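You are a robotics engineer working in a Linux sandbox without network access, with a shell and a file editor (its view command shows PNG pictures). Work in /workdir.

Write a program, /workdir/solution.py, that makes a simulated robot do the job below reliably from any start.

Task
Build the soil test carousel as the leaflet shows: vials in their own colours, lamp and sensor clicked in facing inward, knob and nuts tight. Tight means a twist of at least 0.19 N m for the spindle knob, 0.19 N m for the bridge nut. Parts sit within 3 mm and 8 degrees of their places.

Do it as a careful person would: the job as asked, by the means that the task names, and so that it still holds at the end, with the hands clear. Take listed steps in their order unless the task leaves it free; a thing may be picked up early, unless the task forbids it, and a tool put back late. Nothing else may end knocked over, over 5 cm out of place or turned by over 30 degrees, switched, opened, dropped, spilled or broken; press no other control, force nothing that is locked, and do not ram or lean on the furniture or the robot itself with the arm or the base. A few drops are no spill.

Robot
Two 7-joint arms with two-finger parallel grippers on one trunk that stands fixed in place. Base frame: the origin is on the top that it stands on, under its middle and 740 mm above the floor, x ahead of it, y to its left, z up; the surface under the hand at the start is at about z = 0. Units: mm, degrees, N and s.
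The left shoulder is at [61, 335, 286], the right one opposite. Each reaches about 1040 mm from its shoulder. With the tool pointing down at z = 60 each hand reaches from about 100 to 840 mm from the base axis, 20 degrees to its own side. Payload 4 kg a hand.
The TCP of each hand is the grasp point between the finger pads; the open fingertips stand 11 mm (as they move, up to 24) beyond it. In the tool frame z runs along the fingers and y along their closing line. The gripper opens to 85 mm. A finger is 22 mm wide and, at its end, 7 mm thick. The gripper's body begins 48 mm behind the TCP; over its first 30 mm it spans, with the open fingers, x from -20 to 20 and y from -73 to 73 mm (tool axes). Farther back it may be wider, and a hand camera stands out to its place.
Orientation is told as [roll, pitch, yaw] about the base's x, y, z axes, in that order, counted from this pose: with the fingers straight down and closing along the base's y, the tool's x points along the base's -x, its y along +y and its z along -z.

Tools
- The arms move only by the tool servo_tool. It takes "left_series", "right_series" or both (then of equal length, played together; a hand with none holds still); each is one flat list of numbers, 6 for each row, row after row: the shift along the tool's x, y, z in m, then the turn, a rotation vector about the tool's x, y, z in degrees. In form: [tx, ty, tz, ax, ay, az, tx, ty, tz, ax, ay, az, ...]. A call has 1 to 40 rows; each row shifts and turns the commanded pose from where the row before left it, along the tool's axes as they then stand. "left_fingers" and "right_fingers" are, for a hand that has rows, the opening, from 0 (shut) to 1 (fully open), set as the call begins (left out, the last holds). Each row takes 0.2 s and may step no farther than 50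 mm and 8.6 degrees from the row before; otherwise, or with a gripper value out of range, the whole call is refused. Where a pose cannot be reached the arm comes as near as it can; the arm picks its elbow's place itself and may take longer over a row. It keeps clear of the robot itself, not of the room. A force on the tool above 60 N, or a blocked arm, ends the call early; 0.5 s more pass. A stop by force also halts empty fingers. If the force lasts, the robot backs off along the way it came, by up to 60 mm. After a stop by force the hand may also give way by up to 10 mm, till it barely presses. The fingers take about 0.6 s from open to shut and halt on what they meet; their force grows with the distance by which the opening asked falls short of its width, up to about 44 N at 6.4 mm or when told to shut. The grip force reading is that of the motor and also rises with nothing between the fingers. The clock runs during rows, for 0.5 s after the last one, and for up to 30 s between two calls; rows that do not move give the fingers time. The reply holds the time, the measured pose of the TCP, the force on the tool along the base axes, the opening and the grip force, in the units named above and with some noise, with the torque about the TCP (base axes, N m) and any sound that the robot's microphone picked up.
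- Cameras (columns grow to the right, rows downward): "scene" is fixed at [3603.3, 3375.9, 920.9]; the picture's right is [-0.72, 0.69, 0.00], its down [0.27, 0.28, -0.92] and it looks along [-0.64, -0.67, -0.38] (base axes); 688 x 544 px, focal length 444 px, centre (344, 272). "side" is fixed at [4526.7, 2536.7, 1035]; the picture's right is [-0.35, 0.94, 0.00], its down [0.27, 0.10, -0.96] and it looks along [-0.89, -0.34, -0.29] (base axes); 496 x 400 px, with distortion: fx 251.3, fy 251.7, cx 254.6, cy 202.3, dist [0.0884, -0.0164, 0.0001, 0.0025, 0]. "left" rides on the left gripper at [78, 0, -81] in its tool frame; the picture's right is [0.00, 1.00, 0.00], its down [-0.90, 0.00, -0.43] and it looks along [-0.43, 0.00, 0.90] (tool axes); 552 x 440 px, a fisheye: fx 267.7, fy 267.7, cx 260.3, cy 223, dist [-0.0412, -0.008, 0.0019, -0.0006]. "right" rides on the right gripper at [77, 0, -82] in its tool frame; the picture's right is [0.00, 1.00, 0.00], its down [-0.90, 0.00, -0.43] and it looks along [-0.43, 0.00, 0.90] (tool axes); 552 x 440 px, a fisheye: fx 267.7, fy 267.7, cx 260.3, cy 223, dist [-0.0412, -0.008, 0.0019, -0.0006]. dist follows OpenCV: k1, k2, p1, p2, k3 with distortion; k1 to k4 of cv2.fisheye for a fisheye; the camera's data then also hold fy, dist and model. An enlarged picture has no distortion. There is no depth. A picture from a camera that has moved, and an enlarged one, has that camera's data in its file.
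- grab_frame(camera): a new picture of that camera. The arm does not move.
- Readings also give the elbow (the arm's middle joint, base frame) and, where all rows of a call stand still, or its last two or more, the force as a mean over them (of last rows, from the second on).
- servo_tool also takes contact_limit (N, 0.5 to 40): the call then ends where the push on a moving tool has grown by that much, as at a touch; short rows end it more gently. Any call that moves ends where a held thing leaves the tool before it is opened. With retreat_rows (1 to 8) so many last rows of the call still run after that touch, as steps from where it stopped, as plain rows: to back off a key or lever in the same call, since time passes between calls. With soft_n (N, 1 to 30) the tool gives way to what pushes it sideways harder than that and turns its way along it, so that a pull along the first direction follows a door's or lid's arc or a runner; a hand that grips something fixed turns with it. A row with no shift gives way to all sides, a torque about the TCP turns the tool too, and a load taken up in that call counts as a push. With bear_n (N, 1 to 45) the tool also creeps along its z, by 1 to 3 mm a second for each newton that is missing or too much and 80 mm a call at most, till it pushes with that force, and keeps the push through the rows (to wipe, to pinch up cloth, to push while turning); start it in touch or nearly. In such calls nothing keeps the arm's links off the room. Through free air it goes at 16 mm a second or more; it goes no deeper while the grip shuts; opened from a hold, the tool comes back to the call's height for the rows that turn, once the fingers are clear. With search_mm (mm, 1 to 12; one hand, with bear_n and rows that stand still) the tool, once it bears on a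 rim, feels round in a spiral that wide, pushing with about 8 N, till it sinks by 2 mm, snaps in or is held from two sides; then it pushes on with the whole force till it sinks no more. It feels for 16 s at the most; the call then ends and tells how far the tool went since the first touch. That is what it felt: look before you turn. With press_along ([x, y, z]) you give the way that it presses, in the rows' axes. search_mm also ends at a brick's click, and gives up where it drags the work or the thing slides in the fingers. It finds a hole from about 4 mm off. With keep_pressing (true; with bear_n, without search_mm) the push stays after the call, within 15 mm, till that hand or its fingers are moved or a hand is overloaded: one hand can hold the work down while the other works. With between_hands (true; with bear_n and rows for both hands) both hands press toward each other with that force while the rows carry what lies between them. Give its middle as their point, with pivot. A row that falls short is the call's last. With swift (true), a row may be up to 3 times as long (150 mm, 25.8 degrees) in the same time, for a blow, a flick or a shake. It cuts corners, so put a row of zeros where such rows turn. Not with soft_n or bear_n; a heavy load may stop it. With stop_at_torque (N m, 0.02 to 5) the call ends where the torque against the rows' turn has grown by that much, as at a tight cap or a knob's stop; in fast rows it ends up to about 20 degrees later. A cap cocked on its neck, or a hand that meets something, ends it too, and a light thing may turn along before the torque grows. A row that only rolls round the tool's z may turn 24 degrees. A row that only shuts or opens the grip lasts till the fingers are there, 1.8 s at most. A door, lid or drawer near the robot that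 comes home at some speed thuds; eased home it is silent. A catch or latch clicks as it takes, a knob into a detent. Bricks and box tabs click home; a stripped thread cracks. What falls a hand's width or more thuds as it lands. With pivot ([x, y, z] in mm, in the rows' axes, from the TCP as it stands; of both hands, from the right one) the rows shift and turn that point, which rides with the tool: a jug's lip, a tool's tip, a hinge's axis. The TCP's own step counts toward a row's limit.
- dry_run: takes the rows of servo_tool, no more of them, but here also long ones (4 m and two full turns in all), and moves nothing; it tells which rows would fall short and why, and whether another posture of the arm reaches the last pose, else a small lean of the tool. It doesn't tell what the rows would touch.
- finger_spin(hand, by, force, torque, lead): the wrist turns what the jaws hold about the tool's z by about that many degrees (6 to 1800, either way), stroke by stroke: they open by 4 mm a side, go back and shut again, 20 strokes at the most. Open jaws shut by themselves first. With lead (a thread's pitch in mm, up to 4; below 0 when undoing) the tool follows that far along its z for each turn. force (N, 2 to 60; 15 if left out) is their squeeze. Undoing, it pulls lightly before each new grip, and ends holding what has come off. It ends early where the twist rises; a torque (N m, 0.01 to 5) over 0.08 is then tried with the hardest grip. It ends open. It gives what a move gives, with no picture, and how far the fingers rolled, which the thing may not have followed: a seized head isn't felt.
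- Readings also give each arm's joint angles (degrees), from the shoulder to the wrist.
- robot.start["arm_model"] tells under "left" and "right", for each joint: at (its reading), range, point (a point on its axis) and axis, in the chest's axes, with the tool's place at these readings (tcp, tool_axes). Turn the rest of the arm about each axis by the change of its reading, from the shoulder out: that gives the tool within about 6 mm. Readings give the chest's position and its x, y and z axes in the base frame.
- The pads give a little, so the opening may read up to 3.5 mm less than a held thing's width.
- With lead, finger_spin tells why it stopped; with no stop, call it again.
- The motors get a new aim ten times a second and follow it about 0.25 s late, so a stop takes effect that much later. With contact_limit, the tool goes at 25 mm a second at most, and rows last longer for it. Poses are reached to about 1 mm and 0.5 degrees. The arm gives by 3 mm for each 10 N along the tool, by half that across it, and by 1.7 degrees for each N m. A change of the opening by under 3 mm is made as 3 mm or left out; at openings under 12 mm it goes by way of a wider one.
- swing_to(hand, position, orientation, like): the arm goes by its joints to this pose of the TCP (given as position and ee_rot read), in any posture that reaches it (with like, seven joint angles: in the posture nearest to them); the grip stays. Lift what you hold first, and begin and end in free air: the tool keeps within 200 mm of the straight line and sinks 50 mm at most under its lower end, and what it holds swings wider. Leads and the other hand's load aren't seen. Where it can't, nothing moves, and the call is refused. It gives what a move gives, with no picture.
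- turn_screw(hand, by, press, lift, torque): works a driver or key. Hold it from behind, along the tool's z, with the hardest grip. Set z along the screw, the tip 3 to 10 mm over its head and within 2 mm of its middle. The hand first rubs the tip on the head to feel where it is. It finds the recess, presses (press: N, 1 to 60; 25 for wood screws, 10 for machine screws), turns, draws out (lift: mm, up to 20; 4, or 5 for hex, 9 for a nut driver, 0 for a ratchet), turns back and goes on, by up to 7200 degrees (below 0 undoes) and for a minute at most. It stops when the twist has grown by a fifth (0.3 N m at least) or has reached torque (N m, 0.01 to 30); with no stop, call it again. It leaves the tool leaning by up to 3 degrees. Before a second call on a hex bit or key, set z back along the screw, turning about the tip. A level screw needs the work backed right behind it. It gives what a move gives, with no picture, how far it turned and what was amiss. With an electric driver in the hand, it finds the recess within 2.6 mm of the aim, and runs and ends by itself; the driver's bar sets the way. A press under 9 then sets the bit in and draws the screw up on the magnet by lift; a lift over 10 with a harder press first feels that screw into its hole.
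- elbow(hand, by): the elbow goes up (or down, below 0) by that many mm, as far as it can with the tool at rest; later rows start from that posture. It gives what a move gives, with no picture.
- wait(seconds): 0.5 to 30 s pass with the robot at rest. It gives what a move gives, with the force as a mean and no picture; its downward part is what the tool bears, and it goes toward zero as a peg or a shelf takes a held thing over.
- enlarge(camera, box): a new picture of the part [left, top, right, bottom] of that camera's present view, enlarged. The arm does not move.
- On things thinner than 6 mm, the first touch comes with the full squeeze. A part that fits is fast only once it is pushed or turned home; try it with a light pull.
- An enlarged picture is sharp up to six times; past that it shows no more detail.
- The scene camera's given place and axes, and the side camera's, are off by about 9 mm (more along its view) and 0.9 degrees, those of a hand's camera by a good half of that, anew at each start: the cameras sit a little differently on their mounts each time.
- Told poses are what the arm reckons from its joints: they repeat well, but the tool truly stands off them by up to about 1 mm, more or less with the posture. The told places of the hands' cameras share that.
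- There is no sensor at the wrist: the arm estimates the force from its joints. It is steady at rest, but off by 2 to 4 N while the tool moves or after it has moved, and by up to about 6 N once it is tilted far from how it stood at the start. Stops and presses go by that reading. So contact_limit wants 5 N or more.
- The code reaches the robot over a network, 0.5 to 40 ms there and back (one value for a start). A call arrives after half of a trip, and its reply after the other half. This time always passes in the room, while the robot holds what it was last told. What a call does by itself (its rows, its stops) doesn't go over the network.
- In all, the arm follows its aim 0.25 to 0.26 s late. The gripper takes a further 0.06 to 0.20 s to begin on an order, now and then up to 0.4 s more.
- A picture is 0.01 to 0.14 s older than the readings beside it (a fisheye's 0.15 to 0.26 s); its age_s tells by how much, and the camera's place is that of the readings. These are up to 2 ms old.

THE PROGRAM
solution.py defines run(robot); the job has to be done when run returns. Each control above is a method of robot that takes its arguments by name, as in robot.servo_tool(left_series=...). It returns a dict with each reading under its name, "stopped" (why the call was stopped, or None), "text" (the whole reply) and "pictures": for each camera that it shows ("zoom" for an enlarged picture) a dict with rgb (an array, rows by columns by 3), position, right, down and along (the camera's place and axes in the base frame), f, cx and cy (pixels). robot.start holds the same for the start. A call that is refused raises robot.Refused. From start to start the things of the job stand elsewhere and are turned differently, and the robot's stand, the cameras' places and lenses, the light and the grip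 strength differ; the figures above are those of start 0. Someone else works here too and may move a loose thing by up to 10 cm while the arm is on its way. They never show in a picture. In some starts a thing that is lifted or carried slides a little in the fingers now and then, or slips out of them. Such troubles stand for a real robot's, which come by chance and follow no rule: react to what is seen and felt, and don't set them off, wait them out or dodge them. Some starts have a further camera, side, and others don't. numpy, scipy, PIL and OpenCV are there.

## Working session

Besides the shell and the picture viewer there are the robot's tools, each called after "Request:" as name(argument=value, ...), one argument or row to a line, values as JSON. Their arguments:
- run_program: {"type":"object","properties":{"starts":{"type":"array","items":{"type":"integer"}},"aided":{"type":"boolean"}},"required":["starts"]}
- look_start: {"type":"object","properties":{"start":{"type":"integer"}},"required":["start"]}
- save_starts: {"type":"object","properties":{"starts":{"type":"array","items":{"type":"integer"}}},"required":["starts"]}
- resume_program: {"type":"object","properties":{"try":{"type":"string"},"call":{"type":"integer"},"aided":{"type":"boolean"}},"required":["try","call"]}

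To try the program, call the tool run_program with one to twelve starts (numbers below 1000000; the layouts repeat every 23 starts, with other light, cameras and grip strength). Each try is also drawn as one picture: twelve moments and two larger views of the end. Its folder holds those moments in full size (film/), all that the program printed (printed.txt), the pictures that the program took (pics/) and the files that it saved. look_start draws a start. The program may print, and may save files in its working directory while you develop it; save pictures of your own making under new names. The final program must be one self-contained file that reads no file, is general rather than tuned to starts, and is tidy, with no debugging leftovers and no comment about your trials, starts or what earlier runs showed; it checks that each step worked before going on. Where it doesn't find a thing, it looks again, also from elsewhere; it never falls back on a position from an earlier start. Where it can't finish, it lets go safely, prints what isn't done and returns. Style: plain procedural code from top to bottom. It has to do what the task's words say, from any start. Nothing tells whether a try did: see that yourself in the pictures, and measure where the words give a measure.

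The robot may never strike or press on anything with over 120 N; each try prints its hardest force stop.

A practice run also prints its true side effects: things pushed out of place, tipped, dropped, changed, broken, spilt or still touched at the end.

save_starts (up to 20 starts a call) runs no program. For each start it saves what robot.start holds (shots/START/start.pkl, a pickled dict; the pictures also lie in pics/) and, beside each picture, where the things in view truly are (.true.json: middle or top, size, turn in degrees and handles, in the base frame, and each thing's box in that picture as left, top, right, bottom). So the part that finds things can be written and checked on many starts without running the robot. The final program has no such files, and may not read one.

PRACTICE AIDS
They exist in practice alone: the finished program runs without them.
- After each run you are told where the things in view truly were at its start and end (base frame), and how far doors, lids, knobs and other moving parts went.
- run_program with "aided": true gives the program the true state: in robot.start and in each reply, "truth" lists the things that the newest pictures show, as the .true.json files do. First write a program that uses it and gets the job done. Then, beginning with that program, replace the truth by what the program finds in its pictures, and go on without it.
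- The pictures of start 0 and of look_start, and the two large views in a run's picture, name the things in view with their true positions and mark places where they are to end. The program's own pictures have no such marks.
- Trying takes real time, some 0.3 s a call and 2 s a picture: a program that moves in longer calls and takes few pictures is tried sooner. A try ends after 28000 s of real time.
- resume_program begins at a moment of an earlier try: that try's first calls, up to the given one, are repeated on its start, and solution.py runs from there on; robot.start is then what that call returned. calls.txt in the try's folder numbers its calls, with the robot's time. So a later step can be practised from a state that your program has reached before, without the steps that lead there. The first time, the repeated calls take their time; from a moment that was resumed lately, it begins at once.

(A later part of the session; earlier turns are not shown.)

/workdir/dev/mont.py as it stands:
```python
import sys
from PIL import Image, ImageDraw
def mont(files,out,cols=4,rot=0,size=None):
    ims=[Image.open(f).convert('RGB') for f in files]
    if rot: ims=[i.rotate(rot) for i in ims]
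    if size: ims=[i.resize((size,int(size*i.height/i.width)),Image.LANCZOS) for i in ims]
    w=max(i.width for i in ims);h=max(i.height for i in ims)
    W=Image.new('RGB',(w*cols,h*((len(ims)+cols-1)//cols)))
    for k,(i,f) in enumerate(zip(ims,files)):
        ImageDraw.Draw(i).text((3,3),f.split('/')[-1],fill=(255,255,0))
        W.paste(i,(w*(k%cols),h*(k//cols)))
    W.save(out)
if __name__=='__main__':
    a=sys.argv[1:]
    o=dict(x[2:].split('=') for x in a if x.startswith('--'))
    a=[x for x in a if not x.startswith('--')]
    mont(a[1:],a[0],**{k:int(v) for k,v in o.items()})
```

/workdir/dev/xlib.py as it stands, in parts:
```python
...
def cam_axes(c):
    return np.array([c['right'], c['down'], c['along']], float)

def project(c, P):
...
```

Request:
run_program(
  starts=[6,29,52],
)

```text
start 6: the program ran to its end; ended at 46 s after 58 calls; force stops 0; side effects: none; picture: runs/007_start6/film.png
truly, at the start (base frame, mm): spindle bearing middle [654.0, -157.0, 17.0], turned 4.0 degrees; vial carousel middle [413.0, -206.0, 35.0], turned -21.0 degrees; red vial middle [409.0, 260.0, 37.0], turned 157.0 degrees; orange vial middle [470.0, 394.0, 26.0], turned -177.0 degrees; yellow vial middle [520.0, 198.0, 37.0], turned 92.0 degrees; green vial middle [580.0, 318.0, 37.0], turned -115.0 degrees; blue vial middle [417.0, 133.0, 37.0], turned 94.0 degrees; purple vial middle [526.0, 163.0, 37.0], turned -149.0 degrees; long spacer middle [400.0, -315.0, 52.0], turned 90.0 degrees; long spacer middle [400.0, 315.0, 52.0], turned 90.0 degrees; funnel bridge middle [475.0, 228.0, 29.0], turned 90.0 degrees; feed funnel middle [367.0, 158.0, 37.0], turned -178.0 degrees; spindle knob middle [625.0, 6.0, 23.0], turned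 -46.0 degrees; test lamp middle [649.0, -351.0, 26.0], turned -64.0 degrees; colour sensor middle [616.0, 396.0, 16.0], turned 136.0 degrees; bridge nut middle [601.0, -255.0, 23.0], turned -33.0 degrees
truly, at the end (base frame, mm): spindle bearing middle [654.0, -157.0, 17.0], turned 4.0 degrees; vial carousel middle [413.0, -206.0, 35.0], turned -21.0 degrees; red vial middle [409.0, 260.0, 37.0], turned 157.0 degrees; orange vial middle [470.0, 394.0, 26.0], turned -177.0 degrees; yellow vial middle [520.0, 198.0, 37.0], turned 92.0 degrees; green vial middle [580.0, 318.0, 37.0], turned -115.0 degrees; blue vial middle [417.0, 133.0, 37.0], turned 94.0 degrees; purple vial middle [526.0, 163.0, 37.0], turned -149.0 degrees; long spacer middle [400.0, -315.0, 52.0], turned 90.0 degrees; long spacer middle [400.0, 315.0, 52.0], turned 90.0 degrees; funnel bridge middle [475.0, 228.0, 29.0], turned 90.0 degrees; feed funnel middle [367.0, 158.0, 37.0], turned -178.0 degrees; spindle knob middle [625.0, 6.0, 23.0], turned -46.0 degrees; test lamp middle [649.0, -351.0, 26.0], turned -64.0 degrees; colour sensor middle [616.0, 396.0, 16.0], turned 136.0 degrees; bridge nut middle [601.0, -255.0, 23.0], turned -33.0 degrees
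.1 q [54.4, 40.8, 30.9, 79.5, -21.9, 65.7, -110.8] 
tiny t 24.0 right [490.2, -0.6, 160.0] [0.2, -0.2, 89.8] F [0.3, 2.3, 1.3] M [-0.07, 0.13, -0.07] w 85.3 g 0.1 q [54.4, 40.8, 30.9, 79.5, -21.9, 65.7, -110.8] 
tiny t 24.7 right [490.2, -1.5, 159.9] [0.2, -0.2, 89.8] F [0.3, 3.7, -0.2] M [-0.31, 0.1, -0.05] w 85.3 g 0.1 q [54.3, 40.8, 30.9, 79.7, -21.9, 65.6, -110.7] 
tiny t 25.4 right [490.2, -1.5, 160.1] [0.2, -0.2, 89.8] F [0.3, 3.9, -0.5] M [-0.32, 0.1, -0.04] w 85.3 g 0.1 q [54.3, 40.8, 30.9, 79.7, -21.9, 65.6, -110.7] 
tiny t 26.1 right [490.2, -1.5, 159.9] [0.2, -0.2, 89.8] F [0.2, 3.7, -0.4] M [-0.29, 0.09, -0.05] w 85.3 g 0.0 q [54.3, 40.8, 30.9, 79.7, -21.9, 65.6, -110.7] 
tiny t 26.8 right [490.2, -1.5, 160.0] [0.2, -0.2, 89.8] F [0.2, 3.8, -0.4] M [-0.31, 0.09, -0.05] w 85.3 g 0.1 q [54.3, 40.8, 30.9, 79.7, -21.9, 65.6, -110.7] 
tiny t 27.5 right [490.2, -2.6, 160.0] [0.2, -0.2, 89.8] F [0.3, 3.3, -0.5] M [-0.29, 0.08, 0.0] w 85.3 g 0.2 q [54.3, 40.7, 30.9, 79.8, -21.9, 65.5, -110.6] 
zero t 28.2 right [490.2, -2.5, 160.0] [0.2, -0.2, 89.8] F [0.4, 3.3, -0.5] M [-0.3, 0.09, -0.02] w 85.3 g 0.1 q [54.3, 40.7, 30.9, 79.8, -21.9, 65.5, -110.6] 
zero t 28.9 right [490.2, -2.5, 159.9] [0.2, -0.2, 89.8] F [0.3, 3.3, -0.4] M [-0.3, 0.06, 0.0] w 85.3 g 0.1 q [54.3, 40.7, 30.9, 79.8, -21.9, 65.5, -110.6] 
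real 27.75336718559265
every row is in reach
w t 30.4 right [490.1, -0.0, 160.0] [0.2, -0.2, 89.8] F [0.7, 2.1, 0.1] M [-0.19, 0.19, 0.06] w 60.5 g 0.1 q [54.4, 40.9, 30.9, 79.4, -21.9, 65.7, -110.8] 
w t 32.1 right [490.1, -0.0, 160.0] [0.2, -0.2, 89.8] F [0.6, 2.2, 0.1] M [-0.21, 0.17, 0.06] w 40.3 g 0.1 q [54.4, 40.9, 30.9, 79.4, -21.9, 65.7, -110.8] 
w t 33.9 right [490.1, -0.0, 160.0] [0.2, -0.2, 89.8] F [0.6, 2.1, 0.1] M [-0.19, 0.17, 0.07] w 20.5 g 0.1 q [54.4, 40.9, 30.9, 79.5, -21.9, 65.7, -110.8] 
w t 35.6 right [489.1, 0.2, 160.1] [0.2, -0.2, 89.8] F [-0.7, 1.3, 0.8] M [-0.12, -0.02, 0.09] w 0.0 g 37.0 q [54.5, 40.8, 30.9, 79.6, -21.9, 65.6, -110.9] 
w t 37.7 right [490.3, 0.1, 159.8] [0.2, -0.2, 89.8] F [-0.7, 2.4, 1.0] M [-0.27, -0.01, 0.09] w 85.3 g 0.1 q [54.4, 40.9, 30.9, 79.4, -21.9, 65.7, -110.8] 
 t 41.6 right [620.2, -60.6, 150.1] [-0.2, -19.8, -180.0] F [0.5, 0.2, 1.3] M [-0.17, -0.22, 0.02] w 85.3 g 0.0 q [22.3, 74.6, 6.9, 7.3, -14.9, 116.5, -23.8] 
 t 46.0 right [520.0, -199.7, 150.7] [-0.1, -29.9, 90.2] F [-0.5, 1.9, 0.5] M [-0.14, -0.03, 0.04] w 85.3 g 0.1 q [7.9, 34.0, 16.4, 100.5, -46.3, 60.1, -55.0] 
real 46.58945441246033

start 29: the program ran to its end; ended at 47 s after 58 calls; force stops 0; side effects: none; picture: runs/007_start29/film.png
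truly, at the start (base frame, mm): spindle bearing middle [654.0, -157.0, 17.0], turned 4.0 degrees; vial carousel middle [413.0, -206.0, 35.0], turned -21.0 degrees; red vial middle [409.0, 260.0, 37.0], turned 157.0 degrees; orange vial middle [470.0, 394.0, 26.0], turned -177.0 degrees; yellow vial middle [520.0, 198.0, 37.0], turned 92.0 degrees; green vial middle [580.0, 318.0, 37.0], turned -115.0 degrees; blue vial middle [417.0, 133.0, 37.0], turned 94.0 degrees; purple vial middle [526.0, 163.0, 37.0], turned -149.0 degrees; long spacer middle [400.0, -315.0, 52.0], turned 90.0 degrees; long spacer middle [400.0, 315.0, 52.0], turned 90.0 degrees; funnel bridge middle [475.0, 228.0, 29.0], turned 90.0 degrees; feed funnel middle [367.0, 158.0, 37.0], turned -178.0 degrees; spindle knob middle [625.0, 6.0, 23.0], turned -46.0 degrees; test lamp middle [649.0, -351.0, 26.0], turned -64.0 degrees; colour sensor middle [616.0, 396.0, 16.0], turned 136.0 degrees; bridge nut middle [601.0, -255.0, 23.0], turned -33.0 degrees
truly, at the end (base frame, mm): spindle bearing middle [654.0, -157.0, 17.0], turned 4.0 degrees; vial carousel middle [413.0, -206.0, 35.0], turned -21.0 degrees; red vial middle [409.0, 260.0, 37.0], turned 157.0 degrees; orange vial middle [470.0, 394.0, 26.0], turned -177.0 degrees; yellow vial middle [520.0, 198.0, 37.0], turned 92.0 degrees; green vial middle [580.0, 318.0, 37.0], turned -115.0 degrees; blue vial middle [417.0, 133.0, 37.0], turned 94.0 degrees; purple vial middle [526.0, 163.0, 37.0], turned -149.0 degrees; long spacer middle [400.0, -315.0, 52.0], turned 90.0 degrees; long spacer middle [400.0, 315.0, 52.0], turned 90.0 degrees; funnel bridge middle [475.0, 228.0, 29.0], turned 90.0 degrees; feed funnel middle [367.0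, 158.0, 37.0], turned -178.0 degrees; spindle knob middle [625.0, 6.0, 23.0], turned -46.0 degrees; test lamp middle [649.0, -351.0, 26.0], turned -64.0 degrees; colour sensor middle [616.0, 396.0, 16.0], turned 136.0 degrees; bridge nut middle [601.0, -255.0, 23.0], turned -33.0 degrees
6, 0.09, 0.11] w 85.1 g 0.0 q [55.7, 41.2, 33.0, 79.7, -23.1, 65.9, -109.6] 
tiny t 23.9 right [489.5, -0.4, 159.9] [0.0, 0.1, 90.2] F [1.1, -1.0, 0.3] M [0.26, 0.08, 0.12] w 85.1 g 0.0 q [55.7, 41.2, 33.0, 79.7, -23.1, 65.9, -109.6] 
tiny t 24.6 right [489.5, -0.3, 159.9] [0.0, 0.1, 90.2] F [1.1, -0.9, 0.3] M [0.25, 0.08, 0.11] w 85.1 g 0.1 q [55.7, 41.2, 33.0, 79.7, -23.1, 65.9, -109.6] 
tiny t 25.4 right [489.1, -1.3, 159.9] [0.0, 0.1, 90.2] F [0.5, -0.5, 0.5] M [0.11, -0.05, 0.18] w 85.1 g 0.0 q [55.7, 41.1, 33.0, 79.9, -23.0, 65.8, -109.5] 
tiny t 26.1 right [489.2, -1.3, 160.0] [0.0, 0.1, 90.2] F [0.5, -0.5, 0.4] M [0.1, -0.06, 0.19] w 85.1 g 0.0 q [55.7, 41.1, 33.0, 79.9, -23.0, 65.8, -109.5] 
tiny t 26.8 right [490.0, -1.7, 160.3] [0.0, 0.1, 90.2] F [0.2, -0.6, 0.7] M [0.05, -0.1, 0.14] w 85.1 g 0.0 q [55.6, 41.1, 33.0, 79.8, -23.0, 65.9, -109.4] 
tiny t 27.5 right [489.9, -1.6, 160.2] [0.0, 0.1, 90.2] F [0.3, -0.6, 0.7] M [0.04, -0.08, 0.14] w 85.1 g 0.1 q [55.6, 41.1, 33.0, 79.8, -23.0, 65.9, -109.4] 
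zero t 28.2 right [489.9, -1.6, 160.3] [0.0, 0.1, 90.2] F [0.3, -0.6, 0.7] M [0.04, -0.09, 0.14] w 85.1 g 0.1 q [55.6, 41.1, 33.0, 79.8, -23.0, 65.9, -109.4] 
zero t 29.0 right [489.9, -1.6, 160.3] [0.0, 0.1, 90.2] F [0.3, -0.6, 0.7] M [0.04, -0.08, 0.14] w 85.1 g 0.1 q [55.6, 41.1, 33.0, 79.8, -23.0, 65.9, -109.4] 
real 28.991665840148926
every row is in reach
w t 30.5 right [489.8, -0.1, 160.3] [0.0, 0.1, 89.7] F [0.4, -1.4, 0.8] M [0.09, 0.04, 0.07] w 60.3 g 0.1 q [55.7, 41.2, 33.1, 79.6, -23.1, 66.0, -110.0] 
w t 32.4 right [489.9, -0.3, 159.1] [0.0, 0.1, 89.7] F [0.4, -1.3, 1.4] M [0.09, 0.17, 0.13] w 40.3 g 0.1 q [55.7, 41.3, 33.0, 79.7, -23.2, 65.8, -110.0] 
w t 34.2 right [489.6, -0.3, 160.0] [0.0, 0.1, 89.7] F [0.5, -1.3, 0.9] M [0.11, 0.22, 0.14] w 20.4 g 0.0 q [55.7, 41.2, 33.1, 79.6, -23.1, 66.0, -110.0] 
w t 36.1 right [490.5, 0.5, 159.9] [0.0, 0.1, 89.7] F [0.2, -1.4, 0.6] M [0.17, 0.09, 0.1] w 0.0 g 29.4 q [55.7, 41.3, 33.0, 79.4, -23.2, 66.1, -110.1] 
w t 38.3 right [489.7, -0.3, 160.1] [0.1, 0.1, 89.7] F [0.9, -1.4, 0.3] M [0.17, 0.12, 0.09] w 85.1 g 0.0 q [55.7, 41.2, 33.0, 79.6, -23.1, 66.1, -110.1] 
 t 42.1 right [619.5, -59.3, 150.7] [0.3, -19.7, 179.8] F [0.6, 0.0, 0.7] M [-0.14, 0.1, 0.15] w 85.1 g 0.1 q [22.6, 75.2, 8.6, 5.6, -16.2, 117.5, -24.4] 
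 t 46.6 right [520.5, -199.9, 149.9] [-0.2, -29.9, 90.1] F [0.7, -0.8, 2.2] M [-0.26, 0.24, 0.3] w 85.1 g 0.1 q [8.3, 34.1, 17.1, 100.7, -46.8, 60.2, -54.5] 
real 47.92940330505371

start 52: the program ran to its end; ended at 48 s after 58 calls; force stops 0; side effects: none; picture: runs/007_start52/film.png
truly, at the start (base frame, mm): spindle bearing middle [654.0, -157.0, 17.0], turned 4.0 degrees; vial carousel middle [413.0, -206.0, 35.0], turned -21.0 degrees; red vial middle [409.0, 260.0, 37.0], turned 157.0 degrees; orange vial middle [470.0, 394.0, 26.0], turned -177.0 degrees; yellow vial middle [520.0, 198.0, 37.0], turned 92.0 degrees; green vial middle [580.0, 318.0, 37.0], turned -115.0 degrees; blue vial middle [417.0, 133.0, 37.0], turned 94.0 degrees; purple vial middle [526.0, 163.0, 37.0], turned -149.0 degrees; long spacer middle [400.0, -315.0, 52.0], turned 90.0 degrees; long spacer middle [400.0, 315.0, 52.0], turned 90.0 degrees; funnel bridge middle [475.0, 228.0, 29.0], turned 90.0 degrees; feed funnel middle [367.0, 158.0, 37.0], turned -178.0 degrees; spindle knob middle [625.0, 6.0, 23.0], turned -46.0 degrees; test lamp middle [649.0, -351.0, 26.0], turned -64.0 degrees; colour sensor middle [616.0, 396.0, 16.0], turned 136.0 degrees; bridge nut middle [601.0, -255.0, 23.0], turned -33.0 degrees
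truly, at the end (base frame, mm): spindle bearing middle [654.0, -157.0, 17.0], turned 4.0 degrees; vial carousel middle [413.0, -206.0, 35.0], turned -21.0 degrees; red vial middle [409.0, 260.0, 37.0], turned 157.0 degrees; orange vial middle [470.0, 394.0, 26.0], turned -177.0 degrees; yellow vial middle [520.0, 198.0, 37.0], turned 92.0 degrees; green vial middle [580.0, 318.0, 37.0], turned -115.0 degrees; blue vial middle [417.0, 133.0, 37.0], turned 94.0 degrees; purple vial middle [526.0, 163.0, 37.0], turned -149.0 degrees; long spacer middle [400.0, -315.0, 52.0], turned 90.0 degrees; long spacer middle [400.0, 315.0, 52.0], turned 90.0 degrees; funnel bridge middle [475.0, 228.0, 29.0], turned 90.0 degrees; feed funnel middle [367.0, 158.0, 37.0], turned -178.0 degrees; spindle knob middle [625.0, 6.0, 23.0], turned -46.0 degrees; test lamp middle [649.0, -351.0, 26.0], turned -64.0 degrees; colour sensor middle [616.0, 396.0, 16.0], turned 136.0 degrees; bridge nut middle [601.0, -255.0, 23.0], turned -33.0 degrees
 79.6, -20.1, 65.0, -111.8] 
tiny t 24.7 right [490.1, -0.5, 160.5] [-0.1, 0.0, 90.3] F [-1.0, 0.8, -1.2] M [-0.08, -0.29, -0.01] w 85.3 g 0.0 q [53.5, 40.4, 28.8, 79.6, -20.1, 65.0, -111.8] 
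tiny t 25.5 right [490.1, -0.4, 160.6] [-0.1, 0.0, 90.3] F [-0.9, 0.7, -1.2] M [-0.07, -0.28, 0.02] w 85.3 g 0.0 q [53.5, 40.4, 28.8, 79.6, -20.1, 65.0, -111.8] 
tiny t 26.2 right [490.4, -1.6, 160.4] [-0.1, 0.0, 90.3] F [-0.6, 1.3, -1.4] M [-0.16, -0.2, 0.07] w 85.3 g 0.1 q [53.4, 40.3, 28.8, 79.8, -20.0, 64.9, -111.7] 
tiny t 26.9 right [490.4, -1.4, 160.5] [-0.1, 0.0, 90.3] F [-0.7, 1.3, -1.4] M [-0.19, -0.22, 0.07] w 85.3 g 0.1 q [53.4, 40.3, 28.8, 79.8, -20.0, 64.9, -111.7] 
tiny t 27.7 right [490.4, -1.4, 160.4] [-0.1, 0.0, 90.3] F [-0.6, 1.2, -1.4] M [-0.15, -0.2, 0.06] w 85.3 g 0.1 q [53.4, 40.3, 28.8, 79.8, -20.0, 64.9, -111.7] 
tiny t 28.4 right [490.3, -2.6, 160.4] [-0.1, 0.0, 90.3] F [-0.9, 1.6, -1.4] M [-0.21, -0.16, 0.03] w 85.3 g 0.1 q [53.4, 40.2, 28.8, 79.9, -20.0, 64.8, -111.6] 
zero t 29.1 right [490.3, -2.4, 160.6] [-0.1, 0.0, 90.3] F [-0.8, 1.5, -1.3] M [-0.22, -0.16, 0.04] w 85.3 g 0.0 q [53.4, 40.2, 28.8, 79.9, -20.0, 64.8, -111.6] 
zero t 29.9 right [490.3, -2.5, 160.5] [-0.1, 0.0, 90.3] F [-0.9, 1.5, -1.3] M [-0.23, -0.19, 0.08] w 85.3 g 0.0 q [53.4, 40.2, 28.8, 79.9, -20.0, 64.8, -111.6] 
real 28.529754877090454
every row is in reach
w t 31.5 right [489.9, 0.3, 160.2] [-0.1, 0.0, 90.3] F [-0.6, 2.3, -1.6] M [-0.36, -0.33, 0.0] w 60.3 g 0.1 q [53.6, 40.4, 28.8, 79.6, -20.1, 64.9, -111.8] 
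w t 33.3 right [489.9, 0.3, 160.2] [-0.1, 0.0, 90.3] F [-0.6, 2.2, -1.7] M [-0.34, -0.35, 0.02] w 40.5 g 0.1 q [53.6, 40.4, 28.8, 79.7, -20.1, 64.9, -111.8] 
w t 35.1 right [490.0, 0.3, 160.2] [-0.1, 0.0, 90.3] F [-0.8, 2.2, -1.6] M [-0.31, -0.36, 0.01] w 20.4 g 0.1 q [53.6, 40.4, 28.8, 79.7, -20.1, 64.9, -111.8] 
w t 36.9 right [489.8, -0.6, 160.1] [-0.1, 0.0, 90.3] F [-1.0, 2.3, -1.2] M [-0.36, -0.32, -0.01] w 0.0 g 33.1 q [53.5, 40.3, 28.8, 79.8, -20.1, 64.8, -111.7] 
w t 39.1 right [489.9, 0.6, 159.6] [-0.1, 0.0, 90.2] F [-1.3, 1.8, -1.7] M [-0.33, -0.41, -0.05] w 84.8 g 0.0 q [53.6, 40.5, 28.7, 79.6, -20.1, 64.9, -111.9] 
 t 43.0 right [619.9, -60.7, 149.9] [0.1, -19.9, 179.9] F [0.6, 0.7, 0.5] M [-0.09, -0.17, 0.03] w 84.8 g 0.0 q [22.1, 75.6, 5.1, 5.0, -13.2, 117.8, -24.4] 
 t 47.6 right [520.2, -199.8, 150.3] [-0.3, -30.2, 90.0] F [1.0, 1.1, -1.6] M [0.01, 0.04, 0.03] w 84.8 g 0.0 q [6.2, 33.9, 14.2, 100.7, -45.7, 59.1, -55.4] 
real 48.01157212257385
```

```bash
cd /workdir; ls runs; cat runs/*7_start6/printed.txt; grep real runs/*/printed.txt
```

```text
003_start5
004_start6
005_start6
006_start6
007_start29
007_start52
007_start6
 t 7.8 left [400.8, 519.9, 329.2] [0.1, 0.2, -94.2] F [3.9, -0.3, -0.4] M [-0.11, 0.45, -0.04] w 85.3 g 0.1 q [-42.0, 11.8, -16.0, 89.6, 3.4, 78.8, -60.1] 
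cal 150 t 9.7 right [489.7, 0.2, 180.2] [0.1, 0.3, -30.0] F [1.6, 0.3, -1.2] M [-0.11, 0.2, 0.2] w 85.3 g 0.1 q [21.9, 40.8, -28.3, 76.2, 19.3, 67.8, 98.4] 
cal 90 t 12.3 right [489.6, 0.1, 180.7] [0.2, -0.1, -90.0] F [-0.4, 2.0, -1.7] M [-0.22, 0.02, -0.03] w 85.3 g 0.1 q [29.9, 38.3, -13.5, 76.8, 9.4, 65.9, 45.5] 
cal 0 t 15.8 right [489.5, -0.2, 179.3] [0.0, -0.1, -179.9] F [-0.4, 2.0, 0.4] M [-0.16, 0.07, -0.18] w 85.3 g 0.1 q [42.0, 37.4, 8.2, 77.4, -5.5, 65.6, -33.1] 
cal -90 t 19.2 right [489.7, 0.4, 180.2] [0.1, 0.1, 89.8] F [-1.3, 1.7, -0.2] M [-0.22, -0.09, -0.02] w 85.3 g 0.1 q [54.9, 39.7, 31.6, 77.7, -21.0, 68.6, -111.7] 
real 21.43032217025757
corr t 20.6 right [490.1, -0.4, 160.7] [-0.2, 0.1, 90.1] F [-1.0, 1.3, 1.5] M [-0.16, -0.14, -0.05] w 85.3 g 0.1 q [54.8, 40.7, 31.0, 79.7, -21.6, 65.4, -110.8] 
corr t 21.5 right [490.0, 0.2, 159.5] [-0.1, 0.1, 90.1] F [-0.6, -0.6, 2.2] M [0.23, -0.05, 0.0] w 85.3 g 0.1 q [54.8, 40.9, 31.0, 79.6, -21.6, 65.3, -110.9] 
corr t 22.4 right [490.0, 0.2, 159.7] [-0.1, 0.1, 90.1] F [-0.6, -0.4, 2.2] M [0.18, -0.06, 0.02] w 85.3 g 0.1 q [54.8, 40.9, 31.0, 79.6, -21.6, 65.3, -110.9] 
corr t 23.3 right [490.2, -0.5, 160.3] [0.2, -0.2, 89.8] F [0.2, 2.4, 1.1] M [-0.08, 0.11, -0.08] w 85.3 g 0.1 q [54.4, 40.8, 30.9, 79.5, -21.9, 65.7, -110.8] 
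tiny t 24.0 right [490.2, -0.6, 160.0] [0.2, -0.2, 89.8] F [0.3, 2.3, 1.3] M [-0.07, 0.13, -0.07] w 85.3 g 0.1 q [54.4, 40.8, 30.9, 79.5, -21.9, 65.7, -110.8] 
tiny t 24.7 right [490.2, -1.5, 159.9] [0.2, -0.2, 89.8] F [0.3, 3.7, -0.2] M [-0.31, 0.1, -0.05] w 85.3 g 0.1 q [54.3, 40.8, 30.9, 79.7, -21.9, 65.6, -110.7] 
tiny t 25.4 right [490.2, -1.5, 160.1] [0.2, -0.2, 89.8] F [0.3, 3.9, -0.5] M [-0.32, 0.1, -0.04] w 85.3 g 0.1 q [54.3, 40.8, 30.9, 79.7, -21.9, 65.6, -110.7] 
tiny t 26.1 right [490.2, -1.5, 159.9] [0.2, -0.2, 89.8] F [0.2, 3.7, -0.4] M [-0.29, 0.09, -0.05] w 85.3 g 0.0 q [54.3, 40.8, 30.9, 79.7, -21.9, 65.6, -110.7] 
tiny t 26.8 right [490.2, -1.5, 160.0] [0.2, -0.2, 89.8] F [0.2, 3.8, -0.4] M [-0.31, 0.09, -0.05] w 85.3 g 0.1 q [54.3, 40.8, 30.9, 79.7, -21.9, 65.6, -110.7] 
tiny t 27.5 right [490.2, -2.6, 160.0] [0.2, -0.2, 89.8] F [0.3, 3.3, -0.5] M [-0.29, 0.08, 0.0] w 85.3 g 0.2 q [54.3, 40.7, 30.9, 79.8, -21.9, 65.5, -110.6] 
zero t 28.2 right [490.2, -2.5, 160.0] [0.2, -0.2, 89.8] F [0.4, 3.3, -0.5] M [-0.3, 0.09, -0.02] w 85.3 g 0.1 q [54.3, 40.7, 30.9, 79.8, -21.9, 65.5, -110.6] 
zero t 28.9 right [490.2, -2.5, 159.9] [0.2, -0.2, 89.8] F [0.3, 3.3, -0.4] M [-0.3, 0.06, 0.0] w 85.3 g 0.1 q [54.3, 40.7, 30.9, 79.8, -21.9, 65.5, -110.6] 
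real 27.75336718559265
every row is in reach
w t 30.4 right [490.1, -0.0, 160.0] [0.2, -0.2, 89.8] F [0.7, 2.1, 0.1] M [-0.19, 0.19, 0.06] w 60.5 g 0.1 q [54.4, 40.9, 30.9, 79.4, -21.9, 65.7, -110.8] 
w t 32.1 right [490.1, -0.0, 160.0] [0.2, -0.2, 89.8] F [0.6, 2.2, 0.1] M [-0.21, 0.17, 0.06] w 40.3 g 0.1 q [54.4, 40.9, 30.9, 79.4, -21.9, 65.7, -110.8] 
w t 33.9 right [490.1, -0.0, 160.0] [0.2, -0.2, 89.8] F [0.6, 2.1, 0.1] M [-0.19, 0.17, 0.07] w 20.5 g 0.1 q [54.4, 40.9, 30.9, 79.5, -21.9, 65.7, -110.8] 
w t 35.6 right [489.1, 0.2, 160.1] [0.2, -0.2, 89.8] F [-0.7, 1.3, 0.8] M [-0.12, -0.02, 0.09] w 0.0 g 37.0 q [54.5, 40.8, 30.9, 79.6, -21.9, 65.6, -110.9] 
w t 37.7 right [490.3, 0.1, 159.8] [0.2, -0.2, 89.8] F [-0.7, 2.4, 1.0] M [-0.27, -0.01, 0.09] w 85.3 g 0.1 q [54.4, 40.9, 30.9, 79.4, -21.9, 65.7, -110.8] 
 t 41.6 right [620.2, -60.6, 150.1] [-0.2, -19.8, -180.0] F [0.5, 0.2, 1.3] M [-0.17, -0.22, 0.02] w 85.3 g 0.0 q [22.3, 74.6, 6.9, 7.3, -14.9, 116.5, -23.8] 
 t 46.0 right [520.0, -199.7, 150.7] [-0.1, -29.9, 90.2] F [-0.5, 1.9, 0.5] M [-0.14, -0.03, 0.04] w 85.3 g 0.1 q [7.9, 34.0, 16.4, 100.5, -46.3, 60.1, -55.0] 
real 46.58945441246033
runs/007_start29/printed.txt:real 22.67368769645691
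runs/007_start29/printed.txt:real 28.991665840148926
runs/007_start29/printed.txt:real 47.92940330505371
runs/007_start52/printed.txt:real 22.178584575653076
runs/007_start52/printed.txt:real 28.529754877090454
runs/007_start52/printed.txt:real 48.01157212257385
runs/007_start6/printed.txt:real 21.43032217025757
runs/007_start6/printed.txt:real 27.75336718559265
runs/007_start6/printed.txt:real 46.58945441246033
```

```bash
cd /workdir; f=($(ls runs/007_start6/pics/*png | tail -n +5)); python3 dev/mont.py pics/m.png ${f[@]:26:7} ${f[0]} ${f[21]} ${f[22]} ${f[23]}  ${f[24]}; f=($(ls runs/007_start29/pics/*png | tail -n +5)); g=($(ls runs/007_start52/pics/*png | tail -n +5)); python3 dev/mont.py pics/m2.png ${f[@]:10:3} ${f[25]} ${g[@]:10:3} ${g[25]}; cat runs/007_start{6,29,52}/pics/000_right.json
```

```text
{"position": [361.7, -137.8, 413.8], "right": [0.0028, 1.0, -0.0006], "down": [0.9021, -0.0023, 0.4314], "along": [0.4314, -0.0017, -0.9021], "f": 267.7, "cx": 260.3, "cy": 223.0, "fy": 267.7, "dist": [-0.0412, -0.008, 0.0019, -0.0006], "model": "fisheye", "age_s": 0.192}{"position": [366.1, -123.2, 410.7], "right": [-0.0002, 1.0, -0.0004], "down": [0.903, 0.0004, 0.4297], "along": [0.4297, -0.0002, -0.903], "f": 267.7, "cx": 260.3, "cy": 223.0, "fy": 267.7, "dist": [-0.0412, -0.008, 0.0019, -0.0006], "model": "fisheye", "age_s": 0.231}{"position": [355.3, -155.8, 384.7], "right": [0.0014, 1.0, 0.0008], "down": [0.9028, -0.0017, 0.4301], "along": [0.4301, 0.0001, -0.9028], "f": 267.7, "cx": 260.3, "cy": 223.0, "fy": 267.7, "dist": [-0.0412, -0.008, 0.0019, -0.0006], "model": "fisheye", "age_s": 0.233}
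```

View /workdir/pics/m.png

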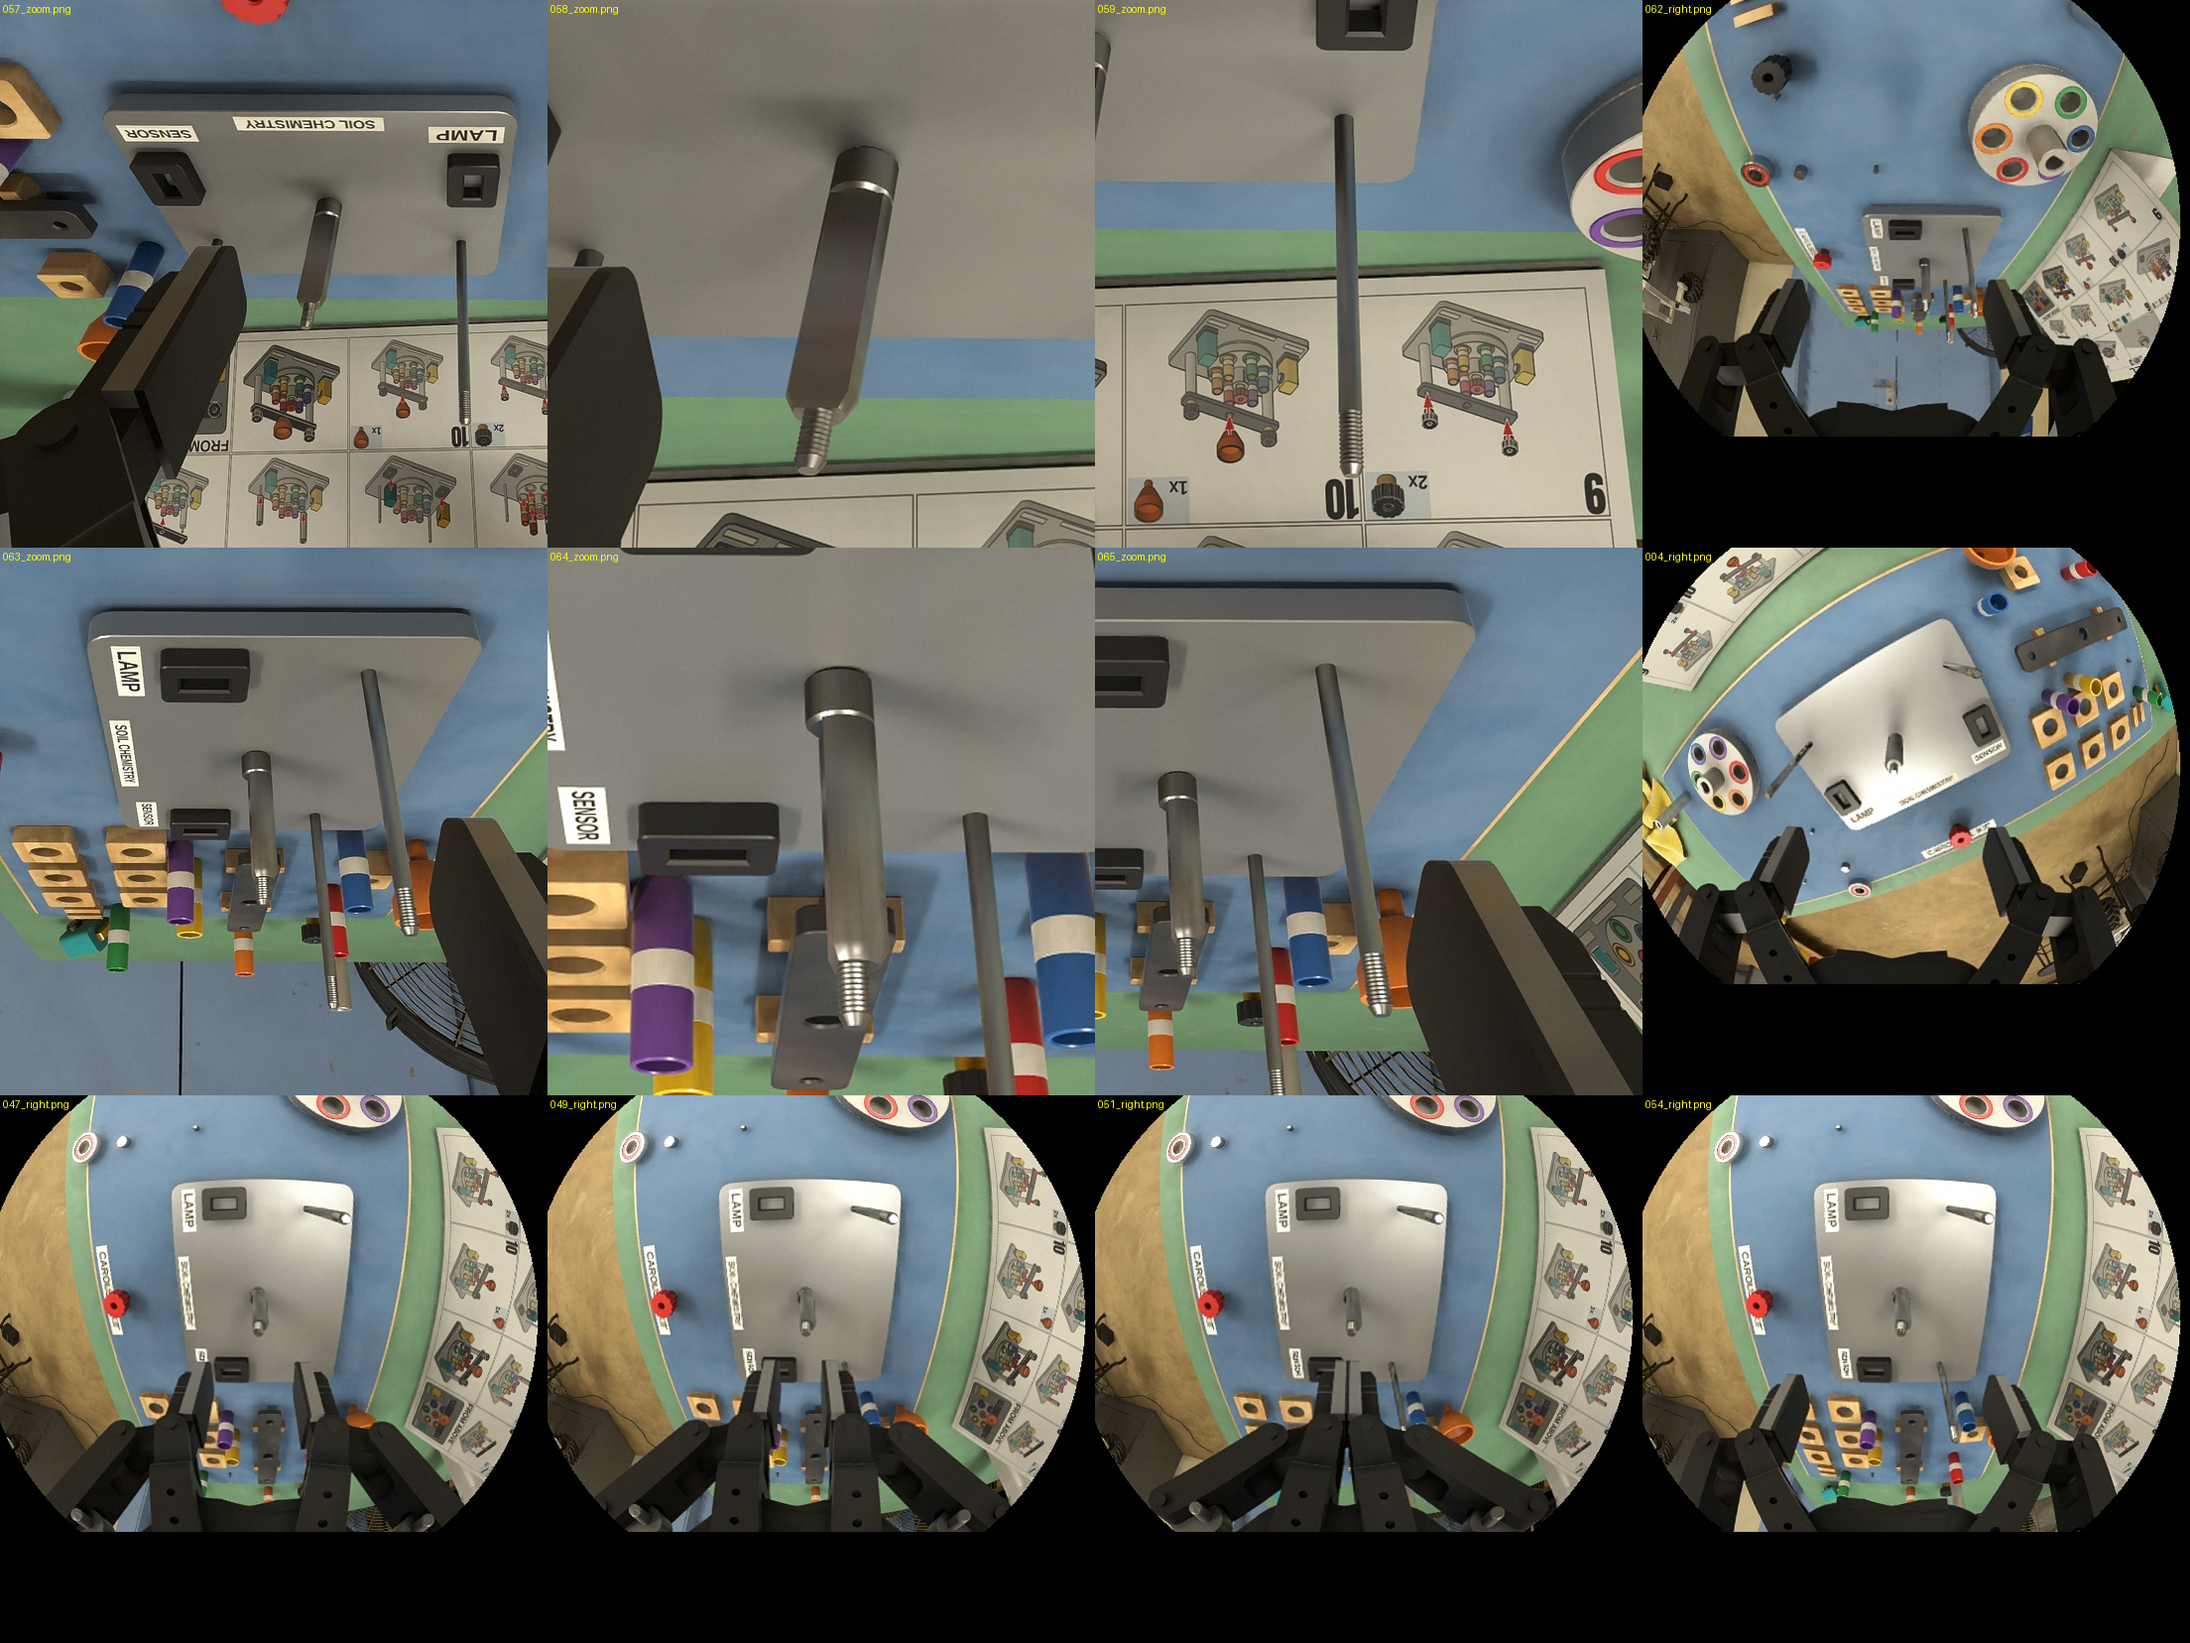

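View /workdir/pics/m2.png

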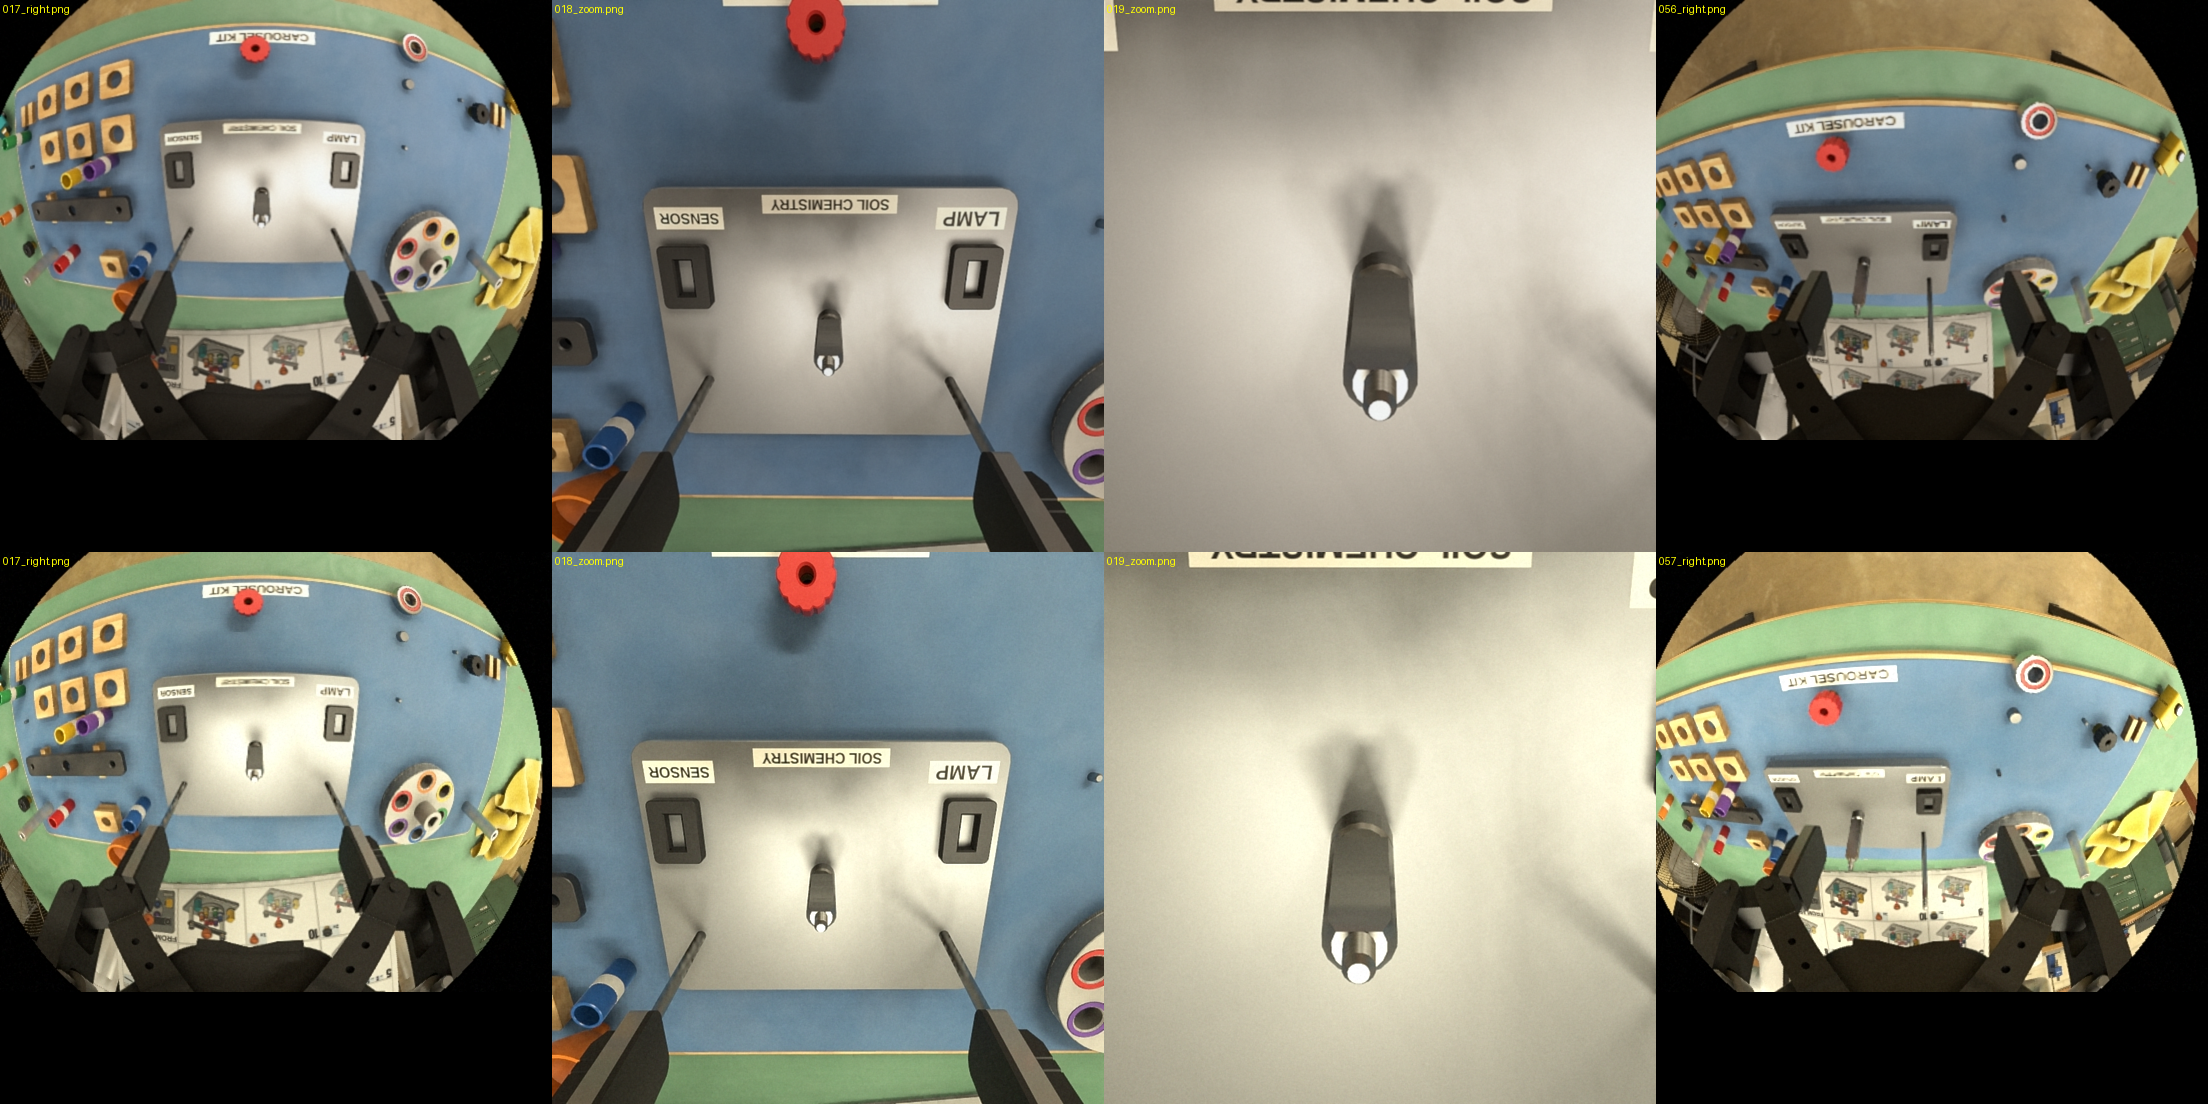

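```bash
cd /workdir && cat > dev/ba.py <<'E'
import sys; sys.path.insert(0,'/workdir/dev')
from xlib import *
from scipy.optimize import least_squares
from scipy.sparse import lil_matrix
def load(d):
    L=pickle.load(open(d+'/log.pkl','rb'))
    for c in L: c['rgb']=cv2.imdecode(c['rgb'],1)
    return L
def fix(c,m):
    c=dict(c); A=cam_axes(c)
    c['position']=c['position']+A.T@m[:3]
    B=Rot.from_rotvec(np.radians(m[3:6])).as_matrix().T@A
    c['right'],c['down'],c['along']=B
    return c
def ortho(c,x0,x1,y0,y1,z,s):
    X,Y=np.meshgrid(np.arange(x0,x1,s),np.arange(y0,y1,s),indexing='ij')
    u=project(c,np.stack([X,Y,0*X+z],-1)).astype(np.float32)
    return cv2.remap(c['rgb'],u[...,0],u[...,1],cv2.INTER_CUBIC),u
def ba(V,z=21,box=(400,640,-130,130),m0=np.zeros(6),tol=40):
    sift=cv2.SIFT_create(contrastThreshold=0.03)
    K=[]
    for c in V:
        im,u=ortho(fix(c,m0),*box,z,0.33)
        k,d=sift.detectAndCompute(cv2.cvtColor(im,cv2.COLOR_RGB2GRAY),None)
        p=np.array([q.pt for q in k],np.float32)
        uv=np.stack([cv2.remap(u[...,j].copy(),p[None,:,0]-.25,p[None,:,1]-.25,cv2.INTER_LINEAR)[0] for j in (0,1)],-1)
        K.append((p,d,uv))
    obs=[];P=[]
    for i in range(len(V)):
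        for j in range(i):
            for a,b in cv2.BFMatcher().knnMatch(K[i][1],K[j][1],2):
                if a.distance<0.55*b.distance and np.linalg.norm(K[i][0][a.queryIdx]-K[j][0][a.trainIdx])<tol:
                    p=K[i][0][a.queryIdx]*0.33
                    obs.append((i,j,K[i][2][a.queryIdx],K[j][2][a.trainIdx]))
    I=np.array([o[0] for o in obs]);J=np.array([o[1] for o in obs]);U=np.array([o[2] for o in obs]);W=np.array([o[3] for o in obs])
    def rays(C,idx,U):
        O=np.array([c['position'] for c in C])[idx]
        D=np.zeros_like(O)
        for i,c in enumerate(C):
            s=idx==i
            D[s]=np.c_[(U[s,0]-c['cx'])/c['f'],(U[s,1]-c['cy'])/c['f'],np.ones(s.sum())]@cam_axes(c)
        return O,D/np.linalg.norm(D,axis=1)[:,None]
    def tri(m):
        C=[fix(c,m) for c in V]
        o1,d1=rays(C,I,U);o2,d2=rays(C,J,W)
        n=np.cross(d1,d2);nn=np.linalg.norm(n,axis=1)
        e=((o2-o1)*n).sum(1)/nn
        t=(np.cross(o2-o1,d2)*n).sum(1)/nn**2
        return e,o1+d1*t[:,None]
    r=least_squares(lambda m:np.r_[tri(m)[0],m[:3]*0.01,m[3:]*0.1],m0,loss='cauchy',f_scale=1)
    r=least_squares(lambda m:np.r_[tri(m)[0],m[:3]*0.01,m[3:]*0.1],r.x,loss='cauchy',f_scale=0.2)
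    e,P=tri(r.x)
    ok=abs(e)<0.4
    print(len(obs),ok.sum(),r.x.round(2),'med',np.median(abs(e)).round(3))
    lab=ok&(P[:,0]>530)&(P[:,0]<570)
    print(' label z',np.median(P[lab,2]).round(2),lab.sum(),'kit label z',np.median(P[ok&(P[:,0]>600)&(P[:,2]<20),2]).round(2))
    return r.x
if __name__=='__main__':
    for s in (6,29,52):
        L=load(f'runs/007_start{s}')
        V=[c for c in L if 'model' not in c and (c['tag']=='cal' or c['tag']=='side' and c['f']<800)]
        m=ba(V)
        np.save(f'dev/m{s}.npy',m)
E
python3 dev/ba.py
```

```text
481 471 [ 2.55 -4.19 10.95  0.38 -0.14  0.45] med 0.081
 label z 29.47 457 kit label z 15.08
705 664 [ 1.65  0.29 -6.19  0.61 -0.6   0.28] med 0.134
 label z 26.26 636 kit label z 11.01
356 343 [ 3.36 -1.26 -7.38  0.83  0.21  0.31] med 0.071
 label z 24.56 329 kit label z 9.0
```

```bash
cd /workdir && cat > dev/g1.py <<'E'
from ba import *
def shiftz(m,dz):
    m=m.copy(); m[:3]+=np.array([0,0.43,-0.9028])*dz; return m
def grid(im,x0,y0,s,step=10):
    im=im.copy()
    H,W=im.shape[:2]
    for x in np.arange(math.ceil(x0/step)*step,x0+H*s,step):
        r=int(round((x-x0)/s)); im[r:r+1,::3]=(255,0,255); cv2.putText(im,str(int(x)),(0,r),0,0.35,(255,255,0))
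    for y in np.arange(math.ceil(y0/step)*step,y0+W*s,step):
        r=int(round((y-y0)/s)); im[::3,r:r+1]=(255,0,255); cv2.putText(im,str(int(y)),(r,10),0,0.35,(255,255,0))
    return im
if __name__=='__main__':
    L=load('runs/007_start29'); m=np.load('dev/m29.npy')
    V=[fix(c,m) for c in L if 'model' not in c and c['tag']=='cal']
    im=np.mean([ortho(c,410,580,-110,110,26,0.2)[0] for c in V[2:3]],0).astype(np.uint8)
    im2=np.mean([ortho(c,410,580,-110,110,26,0.2)[0] for c in V],0).astype(np.uint8)
    cv2.imwrite('pics/m.png',np.hstack([grid(im,410,-110,0.2),grid(im2,410,-110,.2)])[...,::-1])
E
python3 dev/g1.py
```

```text
(no output)
```

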